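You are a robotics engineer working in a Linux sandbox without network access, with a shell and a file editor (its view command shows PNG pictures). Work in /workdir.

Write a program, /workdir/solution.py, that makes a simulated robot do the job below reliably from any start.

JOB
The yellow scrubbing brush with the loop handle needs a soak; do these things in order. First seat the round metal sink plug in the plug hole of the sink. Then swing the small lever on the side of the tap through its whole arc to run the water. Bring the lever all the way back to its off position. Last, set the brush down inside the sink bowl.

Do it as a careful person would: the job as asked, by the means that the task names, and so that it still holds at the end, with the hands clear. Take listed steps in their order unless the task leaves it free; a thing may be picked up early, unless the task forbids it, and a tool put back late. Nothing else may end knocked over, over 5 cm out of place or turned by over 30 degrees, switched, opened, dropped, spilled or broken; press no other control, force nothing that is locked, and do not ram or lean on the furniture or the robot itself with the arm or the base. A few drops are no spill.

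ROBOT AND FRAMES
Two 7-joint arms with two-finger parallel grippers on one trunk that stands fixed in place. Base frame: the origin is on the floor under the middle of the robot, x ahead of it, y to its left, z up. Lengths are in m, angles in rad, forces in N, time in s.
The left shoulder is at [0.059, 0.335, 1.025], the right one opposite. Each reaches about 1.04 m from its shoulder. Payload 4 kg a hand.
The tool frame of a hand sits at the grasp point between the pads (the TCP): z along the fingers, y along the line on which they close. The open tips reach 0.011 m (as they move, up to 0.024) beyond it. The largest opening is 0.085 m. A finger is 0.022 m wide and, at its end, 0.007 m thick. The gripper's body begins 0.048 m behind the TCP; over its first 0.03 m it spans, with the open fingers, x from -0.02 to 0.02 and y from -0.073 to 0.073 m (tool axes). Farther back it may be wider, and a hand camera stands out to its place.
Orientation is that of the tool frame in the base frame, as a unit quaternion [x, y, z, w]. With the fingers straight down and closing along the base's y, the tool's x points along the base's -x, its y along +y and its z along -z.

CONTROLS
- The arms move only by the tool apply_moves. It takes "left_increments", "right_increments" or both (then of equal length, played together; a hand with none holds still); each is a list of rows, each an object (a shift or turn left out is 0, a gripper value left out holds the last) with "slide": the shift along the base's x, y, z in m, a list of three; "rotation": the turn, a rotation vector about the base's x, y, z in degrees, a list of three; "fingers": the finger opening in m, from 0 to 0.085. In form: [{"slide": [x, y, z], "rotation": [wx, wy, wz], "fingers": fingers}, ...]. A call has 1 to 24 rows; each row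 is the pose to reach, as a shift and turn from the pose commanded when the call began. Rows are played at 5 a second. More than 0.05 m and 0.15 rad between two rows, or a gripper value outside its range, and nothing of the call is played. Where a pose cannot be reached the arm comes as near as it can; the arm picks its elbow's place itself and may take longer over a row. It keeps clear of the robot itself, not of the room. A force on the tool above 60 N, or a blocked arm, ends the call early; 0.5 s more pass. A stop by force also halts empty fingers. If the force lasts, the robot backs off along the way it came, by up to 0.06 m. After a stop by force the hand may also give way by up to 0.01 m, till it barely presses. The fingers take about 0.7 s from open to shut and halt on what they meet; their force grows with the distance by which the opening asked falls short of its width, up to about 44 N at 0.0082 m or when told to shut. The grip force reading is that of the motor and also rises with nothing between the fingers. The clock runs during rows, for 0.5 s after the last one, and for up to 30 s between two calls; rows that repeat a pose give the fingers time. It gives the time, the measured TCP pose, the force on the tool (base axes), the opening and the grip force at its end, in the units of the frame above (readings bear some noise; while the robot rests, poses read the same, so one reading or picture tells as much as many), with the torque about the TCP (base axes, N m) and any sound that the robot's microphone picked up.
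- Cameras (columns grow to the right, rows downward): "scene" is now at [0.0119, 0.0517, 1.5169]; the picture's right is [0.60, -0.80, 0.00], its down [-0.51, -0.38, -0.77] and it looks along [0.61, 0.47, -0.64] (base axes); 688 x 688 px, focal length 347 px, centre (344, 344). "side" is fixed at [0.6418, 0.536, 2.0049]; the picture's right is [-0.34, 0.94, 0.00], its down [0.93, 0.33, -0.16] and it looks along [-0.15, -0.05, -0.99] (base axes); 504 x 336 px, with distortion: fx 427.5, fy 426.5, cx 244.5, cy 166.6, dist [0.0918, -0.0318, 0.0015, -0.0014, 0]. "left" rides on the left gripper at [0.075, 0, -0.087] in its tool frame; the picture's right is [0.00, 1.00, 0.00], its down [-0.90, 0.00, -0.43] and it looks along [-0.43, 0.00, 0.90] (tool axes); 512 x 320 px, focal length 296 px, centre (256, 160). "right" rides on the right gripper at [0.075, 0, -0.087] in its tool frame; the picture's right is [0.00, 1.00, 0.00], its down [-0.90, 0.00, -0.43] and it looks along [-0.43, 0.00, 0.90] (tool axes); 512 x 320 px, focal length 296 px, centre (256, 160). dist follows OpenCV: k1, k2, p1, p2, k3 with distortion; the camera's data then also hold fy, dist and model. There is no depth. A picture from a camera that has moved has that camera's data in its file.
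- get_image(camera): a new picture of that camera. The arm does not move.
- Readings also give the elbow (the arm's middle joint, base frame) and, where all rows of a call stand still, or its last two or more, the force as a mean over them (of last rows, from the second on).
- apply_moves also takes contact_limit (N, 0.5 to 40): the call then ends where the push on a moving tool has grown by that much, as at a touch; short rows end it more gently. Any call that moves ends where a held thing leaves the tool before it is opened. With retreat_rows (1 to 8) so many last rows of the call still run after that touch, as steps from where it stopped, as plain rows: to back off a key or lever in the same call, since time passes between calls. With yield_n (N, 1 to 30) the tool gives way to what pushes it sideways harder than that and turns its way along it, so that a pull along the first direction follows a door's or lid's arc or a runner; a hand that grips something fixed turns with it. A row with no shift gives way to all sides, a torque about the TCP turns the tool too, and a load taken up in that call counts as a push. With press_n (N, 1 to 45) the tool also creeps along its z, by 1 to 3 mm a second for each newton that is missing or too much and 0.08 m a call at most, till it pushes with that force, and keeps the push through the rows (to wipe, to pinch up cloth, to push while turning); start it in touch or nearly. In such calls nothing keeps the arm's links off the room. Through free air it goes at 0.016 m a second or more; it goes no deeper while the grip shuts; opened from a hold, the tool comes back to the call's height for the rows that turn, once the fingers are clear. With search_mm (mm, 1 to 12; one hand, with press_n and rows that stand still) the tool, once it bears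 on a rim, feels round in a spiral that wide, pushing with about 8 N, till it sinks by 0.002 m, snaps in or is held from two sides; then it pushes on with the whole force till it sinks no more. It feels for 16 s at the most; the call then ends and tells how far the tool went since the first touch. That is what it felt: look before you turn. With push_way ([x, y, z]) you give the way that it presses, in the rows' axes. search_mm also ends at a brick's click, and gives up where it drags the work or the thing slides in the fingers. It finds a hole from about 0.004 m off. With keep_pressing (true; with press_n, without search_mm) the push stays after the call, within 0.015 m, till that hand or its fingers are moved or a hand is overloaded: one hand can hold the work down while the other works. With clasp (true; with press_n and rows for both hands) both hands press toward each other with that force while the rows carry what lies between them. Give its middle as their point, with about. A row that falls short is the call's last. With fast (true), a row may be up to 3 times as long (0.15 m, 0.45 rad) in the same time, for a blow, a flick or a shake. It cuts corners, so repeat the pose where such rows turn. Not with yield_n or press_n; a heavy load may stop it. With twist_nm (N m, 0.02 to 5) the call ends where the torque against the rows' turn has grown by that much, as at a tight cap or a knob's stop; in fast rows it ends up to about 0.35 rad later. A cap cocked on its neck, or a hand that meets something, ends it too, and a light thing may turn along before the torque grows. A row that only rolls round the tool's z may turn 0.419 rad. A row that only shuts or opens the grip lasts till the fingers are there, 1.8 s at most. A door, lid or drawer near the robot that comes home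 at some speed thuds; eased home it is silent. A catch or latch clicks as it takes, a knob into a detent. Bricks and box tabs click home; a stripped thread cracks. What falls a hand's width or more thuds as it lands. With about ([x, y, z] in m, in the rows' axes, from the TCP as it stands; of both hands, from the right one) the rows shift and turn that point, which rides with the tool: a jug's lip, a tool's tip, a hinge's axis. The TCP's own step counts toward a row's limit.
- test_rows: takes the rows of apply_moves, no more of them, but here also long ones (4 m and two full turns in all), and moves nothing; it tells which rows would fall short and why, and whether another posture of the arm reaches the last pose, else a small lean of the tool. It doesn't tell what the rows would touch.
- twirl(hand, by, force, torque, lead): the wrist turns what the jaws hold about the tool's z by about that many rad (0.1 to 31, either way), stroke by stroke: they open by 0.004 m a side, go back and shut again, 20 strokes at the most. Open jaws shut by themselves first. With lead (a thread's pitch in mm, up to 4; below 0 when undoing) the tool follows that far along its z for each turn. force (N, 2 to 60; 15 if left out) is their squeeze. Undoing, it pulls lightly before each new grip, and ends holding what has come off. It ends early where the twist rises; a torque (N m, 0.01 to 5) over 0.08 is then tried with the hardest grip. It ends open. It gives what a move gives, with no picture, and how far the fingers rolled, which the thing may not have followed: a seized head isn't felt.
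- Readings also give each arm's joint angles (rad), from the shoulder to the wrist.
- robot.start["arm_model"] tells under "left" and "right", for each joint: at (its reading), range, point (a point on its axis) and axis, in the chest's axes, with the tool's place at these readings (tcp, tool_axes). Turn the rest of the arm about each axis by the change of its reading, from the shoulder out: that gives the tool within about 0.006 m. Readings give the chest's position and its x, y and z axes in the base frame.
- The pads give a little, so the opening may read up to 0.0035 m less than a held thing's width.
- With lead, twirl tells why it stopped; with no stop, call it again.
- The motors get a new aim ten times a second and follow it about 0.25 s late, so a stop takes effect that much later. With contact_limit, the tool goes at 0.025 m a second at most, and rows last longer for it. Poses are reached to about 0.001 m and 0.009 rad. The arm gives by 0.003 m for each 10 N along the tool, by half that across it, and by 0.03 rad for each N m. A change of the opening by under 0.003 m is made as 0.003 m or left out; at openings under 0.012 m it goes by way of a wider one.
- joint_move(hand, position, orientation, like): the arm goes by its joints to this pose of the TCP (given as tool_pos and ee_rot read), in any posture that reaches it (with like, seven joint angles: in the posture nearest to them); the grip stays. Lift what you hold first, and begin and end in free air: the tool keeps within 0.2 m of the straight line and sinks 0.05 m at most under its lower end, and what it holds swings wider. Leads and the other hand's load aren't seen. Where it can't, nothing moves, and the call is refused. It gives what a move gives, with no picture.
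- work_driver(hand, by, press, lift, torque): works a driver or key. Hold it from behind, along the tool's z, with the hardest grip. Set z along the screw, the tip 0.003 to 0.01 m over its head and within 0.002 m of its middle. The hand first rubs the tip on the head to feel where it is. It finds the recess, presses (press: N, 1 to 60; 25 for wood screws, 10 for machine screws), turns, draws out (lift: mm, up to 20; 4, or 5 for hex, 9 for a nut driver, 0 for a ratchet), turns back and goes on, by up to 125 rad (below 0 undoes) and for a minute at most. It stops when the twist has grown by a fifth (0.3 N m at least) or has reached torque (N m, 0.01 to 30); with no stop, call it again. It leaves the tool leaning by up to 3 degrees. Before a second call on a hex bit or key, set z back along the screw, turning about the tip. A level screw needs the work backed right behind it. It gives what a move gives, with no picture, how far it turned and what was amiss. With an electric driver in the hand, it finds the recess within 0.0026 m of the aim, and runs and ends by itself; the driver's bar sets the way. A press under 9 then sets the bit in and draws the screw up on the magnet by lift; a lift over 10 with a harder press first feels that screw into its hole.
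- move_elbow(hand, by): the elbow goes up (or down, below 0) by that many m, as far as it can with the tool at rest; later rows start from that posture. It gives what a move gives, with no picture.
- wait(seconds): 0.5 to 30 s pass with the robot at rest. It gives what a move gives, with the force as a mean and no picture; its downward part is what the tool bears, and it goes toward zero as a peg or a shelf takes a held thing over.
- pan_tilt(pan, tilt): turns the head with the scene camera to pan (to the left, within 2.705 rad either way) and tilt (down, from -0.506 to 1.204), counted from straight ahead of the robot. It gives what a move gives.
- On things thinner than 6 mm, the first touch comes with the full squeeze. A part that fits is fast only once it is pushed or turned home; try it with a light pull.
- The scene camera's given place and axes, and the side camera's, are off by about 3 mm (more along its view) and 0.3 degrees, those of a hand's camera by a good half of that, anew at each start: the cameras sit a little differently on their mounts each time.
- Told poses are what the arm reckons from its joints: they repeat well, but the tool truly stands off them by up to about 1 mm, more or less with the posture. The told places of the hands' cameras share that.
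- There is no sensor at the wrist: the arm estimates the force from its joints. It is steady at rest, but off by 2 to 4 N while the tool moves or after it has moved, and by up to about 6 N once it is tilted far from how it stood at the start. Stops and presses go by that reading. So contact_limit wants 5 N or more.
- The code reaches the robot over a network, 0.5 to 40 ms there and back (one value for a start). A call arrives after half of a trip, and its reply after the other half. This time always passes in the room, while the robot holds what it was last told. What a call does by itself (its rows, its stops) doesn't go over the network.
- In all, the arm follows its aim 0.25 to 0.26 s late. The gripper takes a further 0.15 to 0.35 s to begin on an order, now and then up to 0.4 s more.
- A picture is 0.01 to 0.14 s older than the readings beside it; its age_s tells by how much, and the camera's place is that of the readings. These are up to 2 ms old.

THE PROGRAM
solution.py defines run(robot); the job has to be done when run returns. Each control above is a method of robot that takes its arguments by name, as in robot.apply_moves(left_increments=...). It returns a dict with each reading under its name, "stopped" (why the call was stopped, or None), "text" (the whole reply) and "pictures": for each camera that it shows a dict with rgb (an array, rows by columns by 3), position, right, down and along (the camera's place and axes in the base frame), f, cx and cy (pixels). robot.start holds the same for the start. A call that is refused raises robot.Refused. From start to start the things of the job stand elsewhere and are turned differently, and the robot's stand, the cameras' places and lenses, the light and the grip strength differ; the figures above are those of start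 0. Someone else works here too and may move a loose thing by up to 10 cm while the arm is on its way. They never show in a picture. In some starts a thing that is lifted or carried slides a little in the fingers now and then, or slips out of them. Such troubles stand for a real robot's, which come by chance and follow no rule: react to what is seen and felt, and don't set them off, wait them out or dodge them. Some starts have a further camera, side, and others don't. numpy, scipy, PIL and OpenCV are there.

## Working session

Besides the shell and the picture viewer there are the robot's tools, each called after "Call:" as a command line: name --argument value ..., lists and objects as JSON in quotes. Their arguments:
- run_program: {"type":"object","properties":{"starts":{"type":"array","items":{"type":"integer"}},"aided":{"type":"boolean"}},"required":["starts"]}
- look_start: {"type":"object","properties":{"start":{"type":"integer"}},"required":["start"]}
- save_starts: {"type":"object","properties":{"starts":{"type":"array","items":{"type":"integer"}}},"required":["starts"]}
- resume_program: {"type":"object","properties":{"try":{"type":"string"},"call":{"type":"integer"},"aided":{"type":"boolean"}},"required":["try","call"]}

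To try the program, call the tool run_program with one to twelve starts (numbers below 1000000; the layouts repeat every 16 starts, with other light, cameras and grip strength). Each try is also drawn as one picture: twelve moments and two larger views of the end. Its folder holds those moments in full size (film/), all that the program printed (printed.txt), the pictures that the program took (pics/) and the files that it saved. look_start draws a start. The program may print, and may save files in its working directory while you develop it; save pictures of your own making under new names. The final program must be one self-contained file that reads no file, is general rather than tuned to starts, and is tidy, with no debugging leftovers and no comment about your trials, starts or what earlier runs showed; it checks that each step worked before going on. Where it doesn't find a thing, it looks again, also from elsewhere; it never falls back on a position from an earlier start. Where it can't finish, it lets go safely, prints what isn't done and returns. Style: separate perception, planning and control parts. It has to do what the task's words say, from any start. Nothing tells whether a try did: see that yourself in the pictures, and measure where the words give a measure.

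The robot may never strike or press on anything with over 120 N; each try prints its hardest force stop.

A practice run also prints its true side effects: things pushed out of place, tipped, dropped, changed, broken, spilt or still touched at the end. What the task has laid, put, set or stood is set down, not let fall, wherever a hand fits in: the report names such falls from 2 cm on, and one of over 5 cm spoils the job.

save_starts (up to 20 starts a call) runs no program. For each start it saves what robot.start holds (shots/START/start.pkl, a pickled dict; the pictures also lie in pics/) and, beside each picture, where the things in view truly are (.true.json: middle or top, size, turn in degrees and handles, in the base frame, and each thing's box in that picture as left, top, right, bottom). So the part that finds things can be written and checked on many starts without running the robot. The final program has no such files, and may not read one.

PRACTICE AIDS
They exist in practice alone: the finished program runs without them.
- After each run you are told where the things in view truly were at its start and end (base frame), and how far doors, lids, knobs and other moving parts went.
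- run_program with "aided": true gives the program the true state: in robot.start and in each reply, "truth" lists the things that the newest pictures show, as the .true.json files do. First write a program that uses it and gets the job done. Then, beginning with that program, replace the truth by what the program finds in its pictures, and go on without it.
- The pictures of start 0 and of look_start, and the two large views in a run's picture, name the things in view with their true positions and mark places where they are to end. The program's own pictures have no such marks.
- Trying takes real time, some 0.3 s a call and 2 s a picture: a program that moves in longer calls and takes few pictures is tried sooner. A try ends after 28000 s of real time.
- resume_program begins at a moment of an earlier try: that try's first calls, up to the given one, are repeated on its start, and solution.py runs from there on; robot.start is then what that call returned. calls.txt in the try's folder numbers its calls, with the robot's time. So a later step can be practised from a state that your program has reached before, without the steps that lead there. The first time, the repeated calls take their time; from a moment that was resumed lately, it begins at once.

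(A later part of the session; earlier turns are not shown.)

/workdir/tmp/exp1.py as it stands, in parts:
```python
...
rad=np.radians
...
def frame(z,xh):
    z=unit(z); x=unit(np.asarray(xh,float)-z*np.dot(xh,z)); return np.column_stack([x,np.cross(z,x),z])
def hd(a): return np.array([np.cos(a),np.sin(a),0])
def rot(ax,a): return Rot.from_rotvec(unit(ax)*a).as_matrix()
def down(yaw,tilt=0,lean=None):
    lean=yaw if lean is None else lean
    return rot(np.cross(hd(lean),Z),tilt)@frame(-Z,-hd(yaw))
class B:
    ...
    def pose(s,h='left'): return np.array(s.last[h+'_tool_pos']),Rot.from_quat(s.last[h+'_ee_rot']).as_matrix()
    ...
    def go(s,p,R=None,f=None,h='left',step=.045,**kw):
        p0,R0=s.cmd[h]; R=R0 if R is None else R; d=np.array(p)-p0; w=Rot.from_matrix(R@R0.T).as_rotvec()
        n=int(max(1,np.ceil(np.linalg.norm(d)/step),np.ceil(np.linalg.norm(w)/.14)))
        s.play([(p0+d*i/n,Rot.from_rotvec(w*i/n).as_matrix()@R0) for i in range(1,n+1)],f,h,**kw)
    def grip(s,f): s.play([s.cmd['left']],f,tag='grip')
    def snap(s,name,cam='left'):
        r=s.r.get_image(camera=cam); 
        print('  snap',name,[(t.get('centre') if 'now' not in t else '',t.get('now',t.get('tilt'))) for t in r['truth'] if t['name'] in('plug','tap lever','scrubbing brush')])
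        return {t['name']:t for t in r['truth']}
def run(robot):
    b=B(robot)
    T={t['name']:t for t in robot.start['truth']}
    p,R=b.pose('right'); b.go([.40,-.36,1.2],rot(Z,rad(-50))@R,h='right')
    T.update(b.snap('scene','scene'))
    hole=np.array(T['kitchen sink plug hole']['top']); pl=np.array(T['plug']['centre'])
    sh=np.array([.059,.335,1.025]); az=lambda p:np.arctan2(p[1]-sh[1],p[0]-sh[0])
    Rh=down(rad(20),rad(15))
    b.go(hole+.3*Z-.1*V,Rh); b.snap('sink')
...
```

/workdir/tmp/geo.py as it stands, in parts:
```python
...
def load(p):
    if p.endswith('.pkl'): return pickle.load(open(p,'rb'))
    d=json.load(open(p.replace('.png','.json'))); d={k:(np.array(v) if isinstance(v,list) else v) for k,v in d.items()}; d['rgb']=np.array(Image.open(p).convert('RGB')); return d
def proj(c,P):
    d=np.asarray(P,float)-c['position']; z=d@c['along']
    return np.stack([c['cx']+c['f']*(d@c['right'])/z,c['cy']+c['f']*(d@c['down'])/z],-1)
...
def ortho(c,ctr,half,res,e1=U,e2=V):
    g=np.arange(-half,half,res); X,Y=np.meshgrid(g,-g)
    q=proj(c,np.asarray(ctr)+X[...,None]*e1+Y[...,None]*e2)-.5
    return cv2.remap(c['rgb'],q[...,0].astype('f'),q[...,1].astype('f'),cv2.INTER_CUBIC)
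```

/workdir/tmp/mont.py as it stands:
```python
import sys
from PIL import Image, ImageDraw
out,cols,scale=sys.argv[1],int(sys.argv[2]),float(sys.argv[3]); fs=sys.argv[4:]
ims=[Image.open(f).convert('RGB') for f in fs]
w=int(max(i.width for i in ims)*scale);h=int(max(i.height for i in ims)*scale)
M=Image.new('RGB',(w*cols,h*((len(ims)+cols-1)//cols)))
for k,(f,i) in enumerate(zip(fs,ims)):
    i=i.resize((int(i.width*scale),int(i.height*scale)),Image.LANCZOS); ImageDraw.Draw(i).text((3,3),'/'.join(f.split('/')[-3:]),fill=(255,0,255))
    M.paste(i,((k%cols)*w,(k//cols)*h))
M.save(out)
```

View /workdir/tmp/a.png

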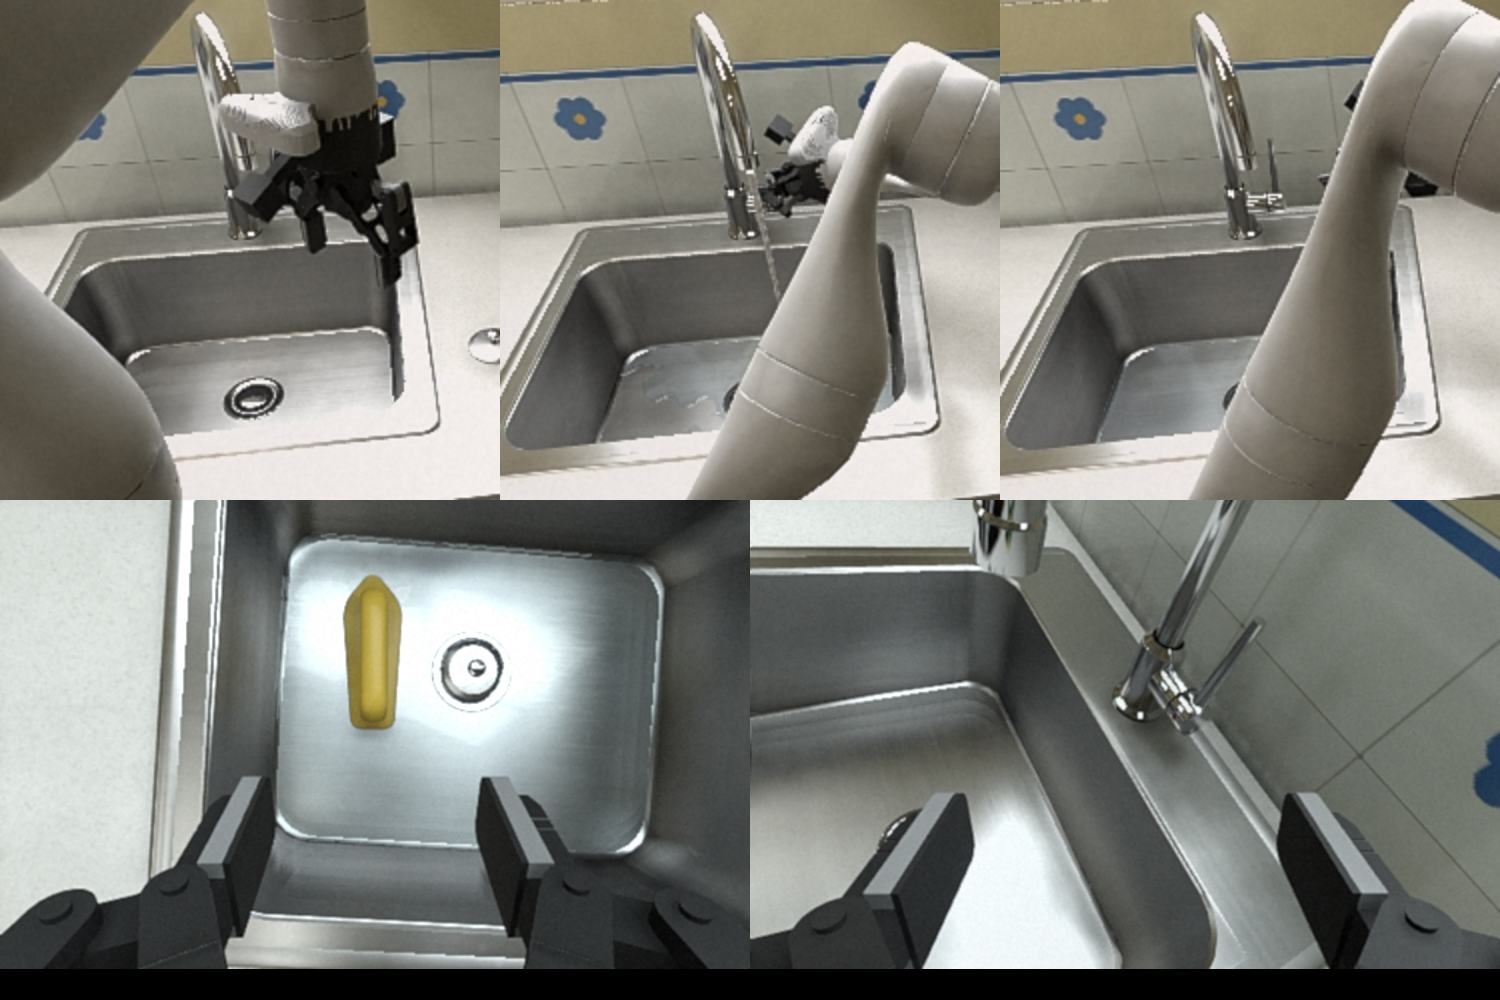

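View /workdir/runs/004_start0/film.png

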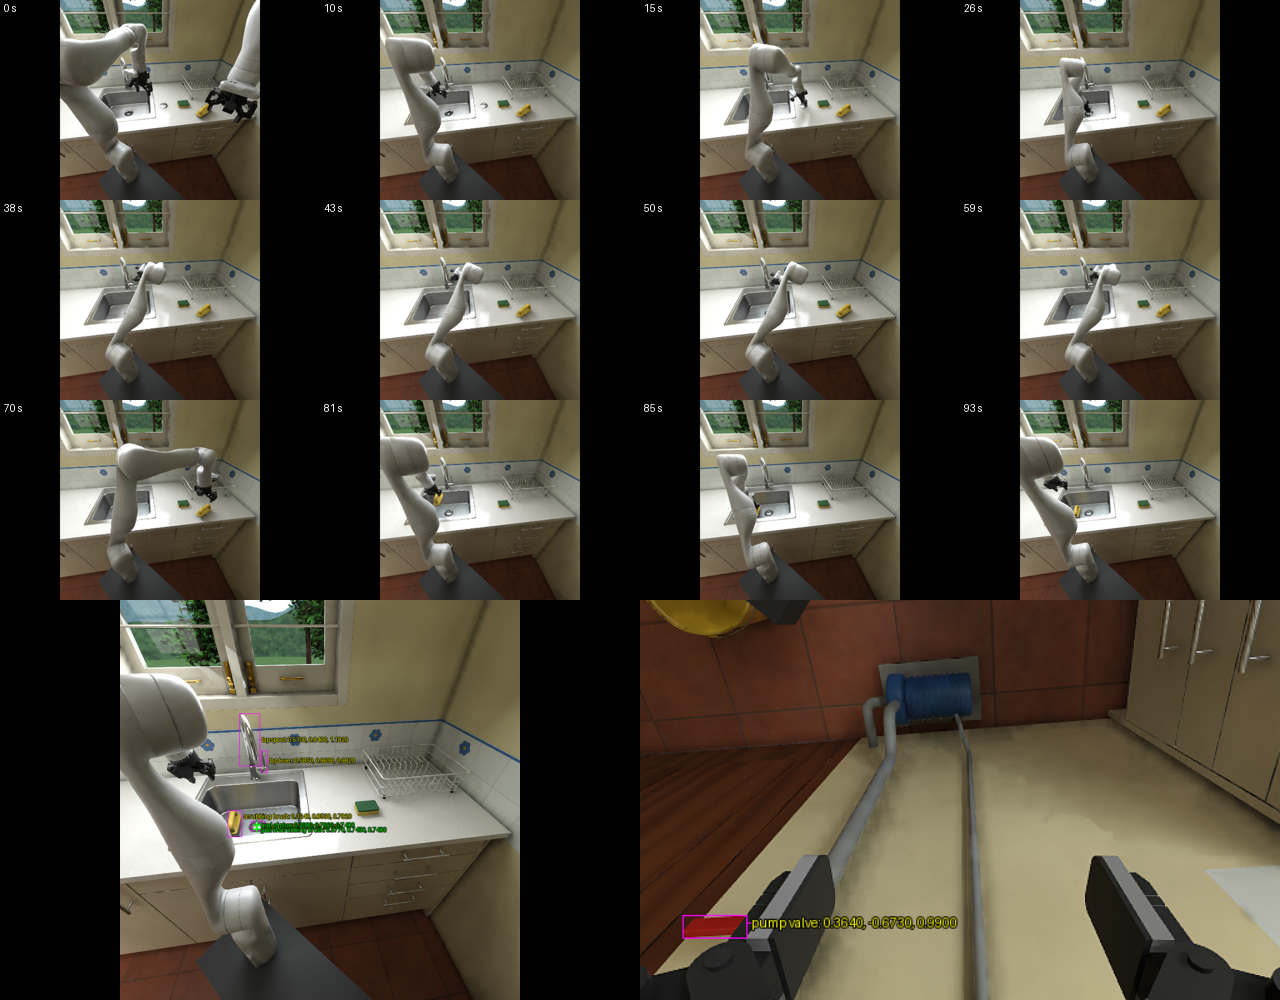

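```bash
cd /workdir
python3 - <<'E'
s=open('tmp/exp1.py').read()
s=s[:s.index('def run(robot)')]+'''
def cam_pose(cam,target,xh):
    C=frame(np.array(target)-cam,xh); th=np.arcsin(.43)
    R=frame(C[:,2]*np.cos(th)+C[:,0]*np.sin(th),C[:,0]*np.cos(th)-C[:,2]*np.sin(th)); return cam-R@np.array([.075,0,-.087]),R
def run(robot):
    b=B(robot)
    T={t['name']:t for t in robot.start['truth']}
    p,R=b.pose('right'); b.go([.40,-.36,1.2],rot(Z,rad(-50))@R,h='right')
    T.update(b.snap('scene','scene'))
    hole=np.array(T['kitchen sink plug hole']['top']); pl=np.array(T['plug']['centre'])
    br=np.array(T['scrubbing brush']['centre']); yaw=rad(T['scrubbing brush']['yaw'])
    sh=np.array([.059,.335,1.025]); az=lambda p:np.arctan2(p[1]-sh[1],p[0]-sh[0])
    a=az(br)
    for da,el in [(-30,75),(-60,50),(-90,80),(-130,55),(-170,75),(-130,30),(-90,30),(-60,28),(-30,35)]:
        d=hd(a+rad(da)); cam=br+.24*(Z*np.sin(rad(el))-d*np.cos(rad(el)))
        b.go(*cam_pose(cam,br,-d-Z*.5)); b.snap('b'); b.cmd['left']=b.pose()
    b.go([.4,.45,1.15],down(rad(-20),rad(15)))
    Rh=down(rad(20),rad(15))
    b.go(hole+.45*Z-.2*V,Rh); b.snap('sink')
    b.go(hole+.45*Z-.2*V+.15*U,Rh); b.snap('sink')
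    R=down(az(pl)-rad(35),rad(15))
    b.go(pl+.14*Z-.03*hd(az(pl)),R,.085); pl=np.array(b.snap('plug')['plug']['centre'])
    knob=np.array([pl[0],pl[1],.932]); g=knob-R[:,2]*.0155
    b.go(g-.05*R[:,2],R,.045)
    b.go(g,R,step=.02)
    b.grip(0)
    b.go(g+.04*Z,step=.02,tag='lift')
    off=g-knob; off=Rh@R.T@off
    gh=hole+.022*Z+off
    b.go(gh+.21*Z-.07*V,Rh,step=.03)
    b.go(gh+.012*Z,Rh,step=.03)
    b.go(gh-.012*Z,step=.001,contact_limit=6,tag='touch')
    for i in range(8):
        b.go(b.cmd['left'][0]-.003*Z,step=.001,tag='press'); r=robot.get_image(camera='left'); print([t for t in r['truth'] if t['name']=='plug'][0])
    b.go(b.cmd['left'][0]+.018*Z,step=.004,tag='relax'); b.snap('r')
    b.go(b.cmd['left'][0]+.004*Z,step=.004,tag='relax'); b.snap('r')
    for i in range(5):
        b.go(b.cmd['left'][0]+.003*Z,step=.001,tag='pull'); b.snap('p')
    b.go(gh+.2*Z-.07*V,Rh,step=.03); b.grip(.05); robot.wait(seconds=1); b.snap('dropped')
'''
open('solution.py','w').write(s)
E
```

```text
(no output)
```

Call:
run_program --starts '[2]' --aided true

```text
start 2: the program ran to its end; ended at 69 s after 68 calls; force stops 0; side effects: sink sink drain1 plug was dropped, not set down; picture: runs/005_start2/film.png
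truly, at the start (base frame, m): plug middle [0.467, 0.382, 0.923], turned -5.0 degrees; kitchen sink plug hole top [0.398, 0.766, 0.74], turned -45.0 degrees; tap lever middle [0.585, 0.869, 0.982], turned to -0.0 degrees (shut 0.0, open 40.0); scrubbing brush middle [0.54, 0.227, 0.952], turned -104.0 degrees; sink bowl inside top [0.377, 0.745, 0.74], turned -45.0 degrees; tap spout middle [0.51, 0.84, 1.182], turned to 20.0 degrees (shut 0.0, open 60.0)
truly, at the end (base frame, m): plug middle [0.346, 0.715, 0.753], turned 57.0 degrees; kitchen sink plug hole top [0.398, 0.766, 0.74], turned -45.0 degrees; tap lever middle [0.585, 0.869, 0.982], turned to -0.0 degrees (shut 0.0, open 40.0); scrubbing brush middle [0.54, 0.227, 0.952], turned -104.0 degrees; sink bowl inside top [0.377, 0.745, 0.74], turned -45.0 degrees; tap spout middle [0.51, 0.84, 1.182], turned to 20.0 degrees (shut 0.0, open 60.0); pump valve middle [0.364, -0.673, 0.99], turned to -0.0 degrees (shut 0.0, open 90.0)
truly, parts that move: tap lever turns from 0 (shut) to 40 (open) degrees: -0 at the start, -0 to -0 on the way, -0 at the end; tap spout turns from 0 (shut) to 60 (open) degrees: 20 at the start, 20 to 20 on the way, 20 at the end; top drawer slides from 0 (shut) to 475 (open) mm: 0 at the start, 0 to 0 on the way, 0 at the end; pump valve turns from 0 (shut) to 90 (open) degrees: -0 at the start, -0 to -0 on the way, -0 at the end
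 16.] 0.007  F [-3.3, -3.6, 24.9] op 0.0209 38.2 q [-1.   0.8 -0.   1.7 -0.3  0.4 -2.2] {}
{'name': 'plug', 'centre': [0.399, 0.766, 0.753], 'size': [0.068, 0.068, 0.027], 'yaw': 44.0, 'tilt': 0, 'foot_top_z': [0.74, 0.767], 'handles': [[0.399, 0.766, 0.762]]}
press t 54.5 uvz [-0.2615  0.8218  0.7733] err [ 1.  1. 19.] 0.007  F [-4.4, -4.7, 29.9] op 0.0209 39.2 q [-1.   0.8 -0.   1.7 -0.3  0.4 -2.2] {}
{'name': 'plug', 'centre': [0.399, 0.766, 0.753], 'size': [0.068, 0.068, 0.027], 'yaw': 44.0, 'tilt': 0, 'foot_top_z': [0.74, 0.767], 'handles': [[0.399, 0.766, 0.762]]}
relax t 56.0 uvz [-0.2614  0.8219  0.7733] err [1. 1. 1.] 0.0  F [2.5, 3.6, 1.5] op 0.0209 39.2 q [-1.   0.8 -0.   1.7 -0.4  0.5 -2.2] {}
  snap r [([0.399, 0.766, 0.753], 0), ('', -0.0), ([0.54, 0.227, 0.952], 0)]
relax t 57.0 uvz [-0.2614  0.8206  0.7732] err [-0. -0. -3.] 0.006  F [2.6, 4.2, -5.1] op 0.0209 38.7 q [-1.   0.8 -0.   1.7 -0.4  0.5 -2.2] {}
  snap r [([0.398, 0.765, 0.753], 0), ('', -0.0), ([0.54, 0.227, 0.952], 0)]
pull t 58.3 uvz [-0.2615  0.8195  0.7739] err [-1. -1. -6.] 0.01  F [2.2, 4.3, -9.2] op 0.0209 38.9 q [-1.   0.8 -0.   1.7 -0.3  0.5 -2.2] {}
  snap p [([0.398, 0.764, 0.754], 0), ('', -0.0), ([0.54, 0.227, 0.952], 0)]
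pull t 59.7 uvz [-0.2613  0.8206  0.7828] err [-0. -0.  0.] 0.007  F [0.5, 1.3, -0.5] op 0.0209 38.7 q [-1.   0.8  0.   1.7 -0.3  0.5 -2.2] {}
  snap p [([0.398, 0.765, 0.763], 0), ('', -0.0), ([0.54, 0.227, 0.952], 0)]
pull t 61.0 uvz [-0.2613  0.8207  0.7857] err [-0. -0.  0.] 0.007  F [0.7, 1.7, -0.6] op 0.0209 38.6 q [-1.   0.8  0.   1.7 -0.3  0.5 -2.2] {}
  snap p [([0.398, 0.765, 0.766], 0), ('', -0.0), ([0.54, 0.227, 0.952], 0)]
pull t 62.4 uvz [-0.2614  0.8196  0.7888] err [-1. -1.  0.] 0.005  F [0.1, 1.9, -1.0] op 0.0209 39.0 q [-1.   0.8  0.   1.7 -0.3  0.5 -2.2] {}
  snap p [([0.398, 0.765, 0.769], 0), ('', -0.0), ([0.54, 0.227, 0.952], 0)]
pull t 63.7 uvz [-0.2611  0.8206  0.7919] err [-0. -0.  0.] 0.007  F [-0.1, 1.2, -0.5] op 0.0209 38.9 q [-1.   0.7  0.   1.7 -0.3  0.5 -2.2] {}
  snap p [([0.399, 0.765, 0.772], 0), ('', -0.0), ([0.54, 0.227, 0.952], 0)]
 t 65.7 uvz [-0.262   0.7485  0.9773] err [-1. -1.  0.] 0.008  F [0.5, 0.9, -1.2] op 0.0209 38.7 q [-1.   0.3  0.1  1.7 -0.2  0.9 -2.3] {}
grip t 67.0 uvz [-0.2621  0.7488  0.9774] err [-1. -0.  0.] 0.01  F [0.1, 0.7, -0.4] op 0.0502 0.1 q [-1.   0.3  0.1  1.7 -0.2  0.9 -2.3] {}
   TEXT ['heard: thud']
  snap dropped [([0.346, 0.715, 0.753], 0), ('', -0.0), ([0.54, 0.227, 0.952], 0)]
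```

```bash
cd /workdir; sed -e 's/ {}$//' -e 's/ q \[.*\]//' -e "s/'size.*'tilt'/tilt/" -e "s/'handles.*//" runs/005_start2/printed.txt | cut -c1-170 | grep -A18 '^touch'; cd runs/005_start2;  python3 ../../tmp/mont.py ../../tmp/a.png 4 .75 $(ls pics/0*_left.png | sed -n 2,13p); ls pics/0*_left.png | sed -n 2,13p | tr '\n' ' '
```

```text
touch t 43.7 uvz [-0.2613  0.821   0.7785] err [ 1.  1. 13.] 0.007 stopped in row 17 (left hand): the force on the tool changed F [-0.3, 1.8, -0.7] op 0.0209 38.5
press t 45.0 uvz [-0.2614  0.8209  0.7785] err [-0.  0.  3.] 0.003  F [0.4, 2.2, 4.7] op 0.0209 39.3
{'name': 'plug', 'centre': [0.399, 0.766, 0.755], tilt: 0, 'foot_top_z': [0.741, 0.769], 
press t 46.3 uvz [-0.2614  0.8207  0.7781] err [-0. -0.  6.] 0.003  F [0.0, 0.7, 8.8] op 0.0209 38.8
{'name': 'plug', 'centre': [0.399, 0.766, 0.754], tilt: 1, 'foot_top_z': [0.74, 0.768], 
press t 47.7 uvz [-0.2618  0.8211  0.7772] err [-0.  0.  8.] 0.002  F [-0.4, 0.1, 11.0] op 0.0209 38.8
{'name': 'plug', 'centre': [0.399, 0.766, 0.754], tilt: 0, 'foot_top_z': [0.74, 0.767], 
press t 49.1 uvz [-0.2618  0.8211  0.7772] err [-0.  0. 11.] 0.003  F [-1.7, -1.4, 16.4] op 0.0209 38.5
{'name': 'plug', 'centre': [0.399, 0.766, 0.753], tilt: 0, 'foot_top_z': [0.74, 0.767], 
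press t 50.4 uvz [-0.2615  0.8212  0.7765] err [ 0.  0. 13.] 0.004  F [-1.3, -2.1, 19.3] op 0.0209 39.2
{'name': 'plug', 'centre': [0.399, 0.766, 0.753], tilt: 0, 'foot_top_z': [0.74, 0.767], 
press t 51.8 uvz [-0.2615  0.8218  0.7734] err [ 1.  1. 13.] 0.004  F [-2.4, -2.2, 20.5] op 0.0209 38.4
{'name': 'plug', 'centre': [0.399, 0.766, 0.753], tilt: 0, 'foot_top_z': [0.74, 0.767], 
press t 53.1 uvz [-0.2615  0.8218  0.7733] err [ 1.  1. 16.] 0.007  F [-3.3, -3.6, 24.9] op 0.0209 38.2
{'name': 'plug', 'centre': [0.399, 0.766, 0.753], tilt: 0, 'foot_top_z': [0.74, 0.767], 
press t 54.5 uvz [-0.2615  0.8218  0.7733] err [ 1.  1. 19.] 0.007  F [-4.4, -4.7, 29.9] op 0.0209 39.2
{'name': 'plug', 'centre': [0.399, 0.766, 0.753], tilt: 0, 'foot_top_z': [0.74, 0.767], 
relax t 56.0 uvz [-0.2614  0.8219  0.7733] err [1. 1. 1.] 0.0  F [2.5, 3.6, 1.5] op 0.0209 39.2
  snap r [([0.399, 0.766, 0.753], 0), ('', -0.0), ([0.54, 0.227, 0.952], 0)]
pics/004_left.png pics/007_left.png pics/009_left.png pics/011_left.png pics/014_left.png pics/016_left.png pics/018_left.png pics/021_left.png pics/023_left.png pics/026_left.png pics/029_left.png pics/031_left.png 
```

View /workdir/tmp/a.png

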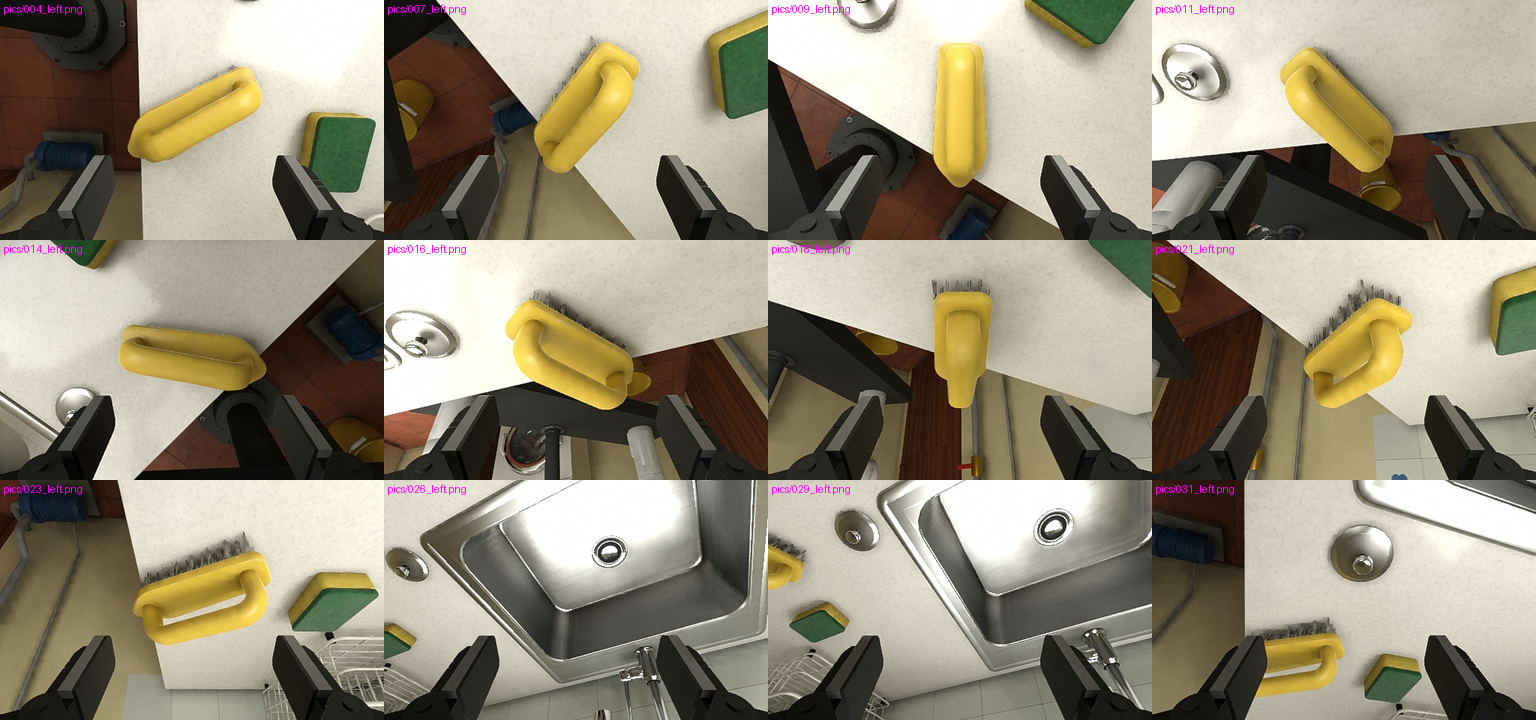

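```bash
cd /workdir
cat > tmp/m3.py <<'E'
import sys,glob; sys.path.insert(0,'tmp')
from geo import *
cs=[load(f) for f in sorted(glob.glob('runs/005_start2/pics/0*_left.png'))[1:10]]
def yellow(rgb):
    h=cv2.cvtColor(rgb,cv2.COLOR_RGB2HSV); return (h[...,0]>15)&(h[...,0]<35)&(h[...,1]>120)&(h[...,2]>70)
a=np.radians(-104); R=np.array([[np.cos(a),-np.sin(a),0],[np.sin(a),np.cos(a),0],[0,0,1]])
g=np.stack(np.meshgrid(np.arange(-.1,.1,.001),np.arange(-.05,.05,.001),np.arange(0,.1,.001),indexing='ij'),-1)
P=g@R.T+[.540,.227,.91]; n=0
for c in cs:
    q=np.round(proj(c,P)-.5).astype(int); m=yellow(c['rgb']); n=n+m[q[...,1].clip(0,319),q[...,0].clip(0,511)]
occ=n>=9
def show(m,x0,y0):
    im=cv2.cvtColor(cv2.resize((m.T[::-1]*255).astype('u1'),None,fx=4,fy=4,interpolation=0),cv2.COLOR_GRAY2RGB)
    im[::40]=(255,0,0); im[:,::40]=(255,0,0); return im
top=np.hstack([show(occ[:,50],0,0),show(occ[:,:,36]*.5+occ[:,:,75]*.5,0,0)])
c=load('runs/005_start2/pics/026_left.png'); ho=np.array([.398,.766,0])
def grid(im):
    im[::50,::5]=(255,0,0); im[::5,::50]=(255,0,0); return im
o1=grid(ortho(c,ho+.914*Z,.4,.001))[100:700]; o2=grid(ortho(c,ho+.74*Z,.4,.001))[100:700]
Image.fromarray(np.vstack([top,np.hstack([o1,o2])])).save('tmp/a.png')
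E
python3 tmp/m3.py
```

```text
(no output)
```

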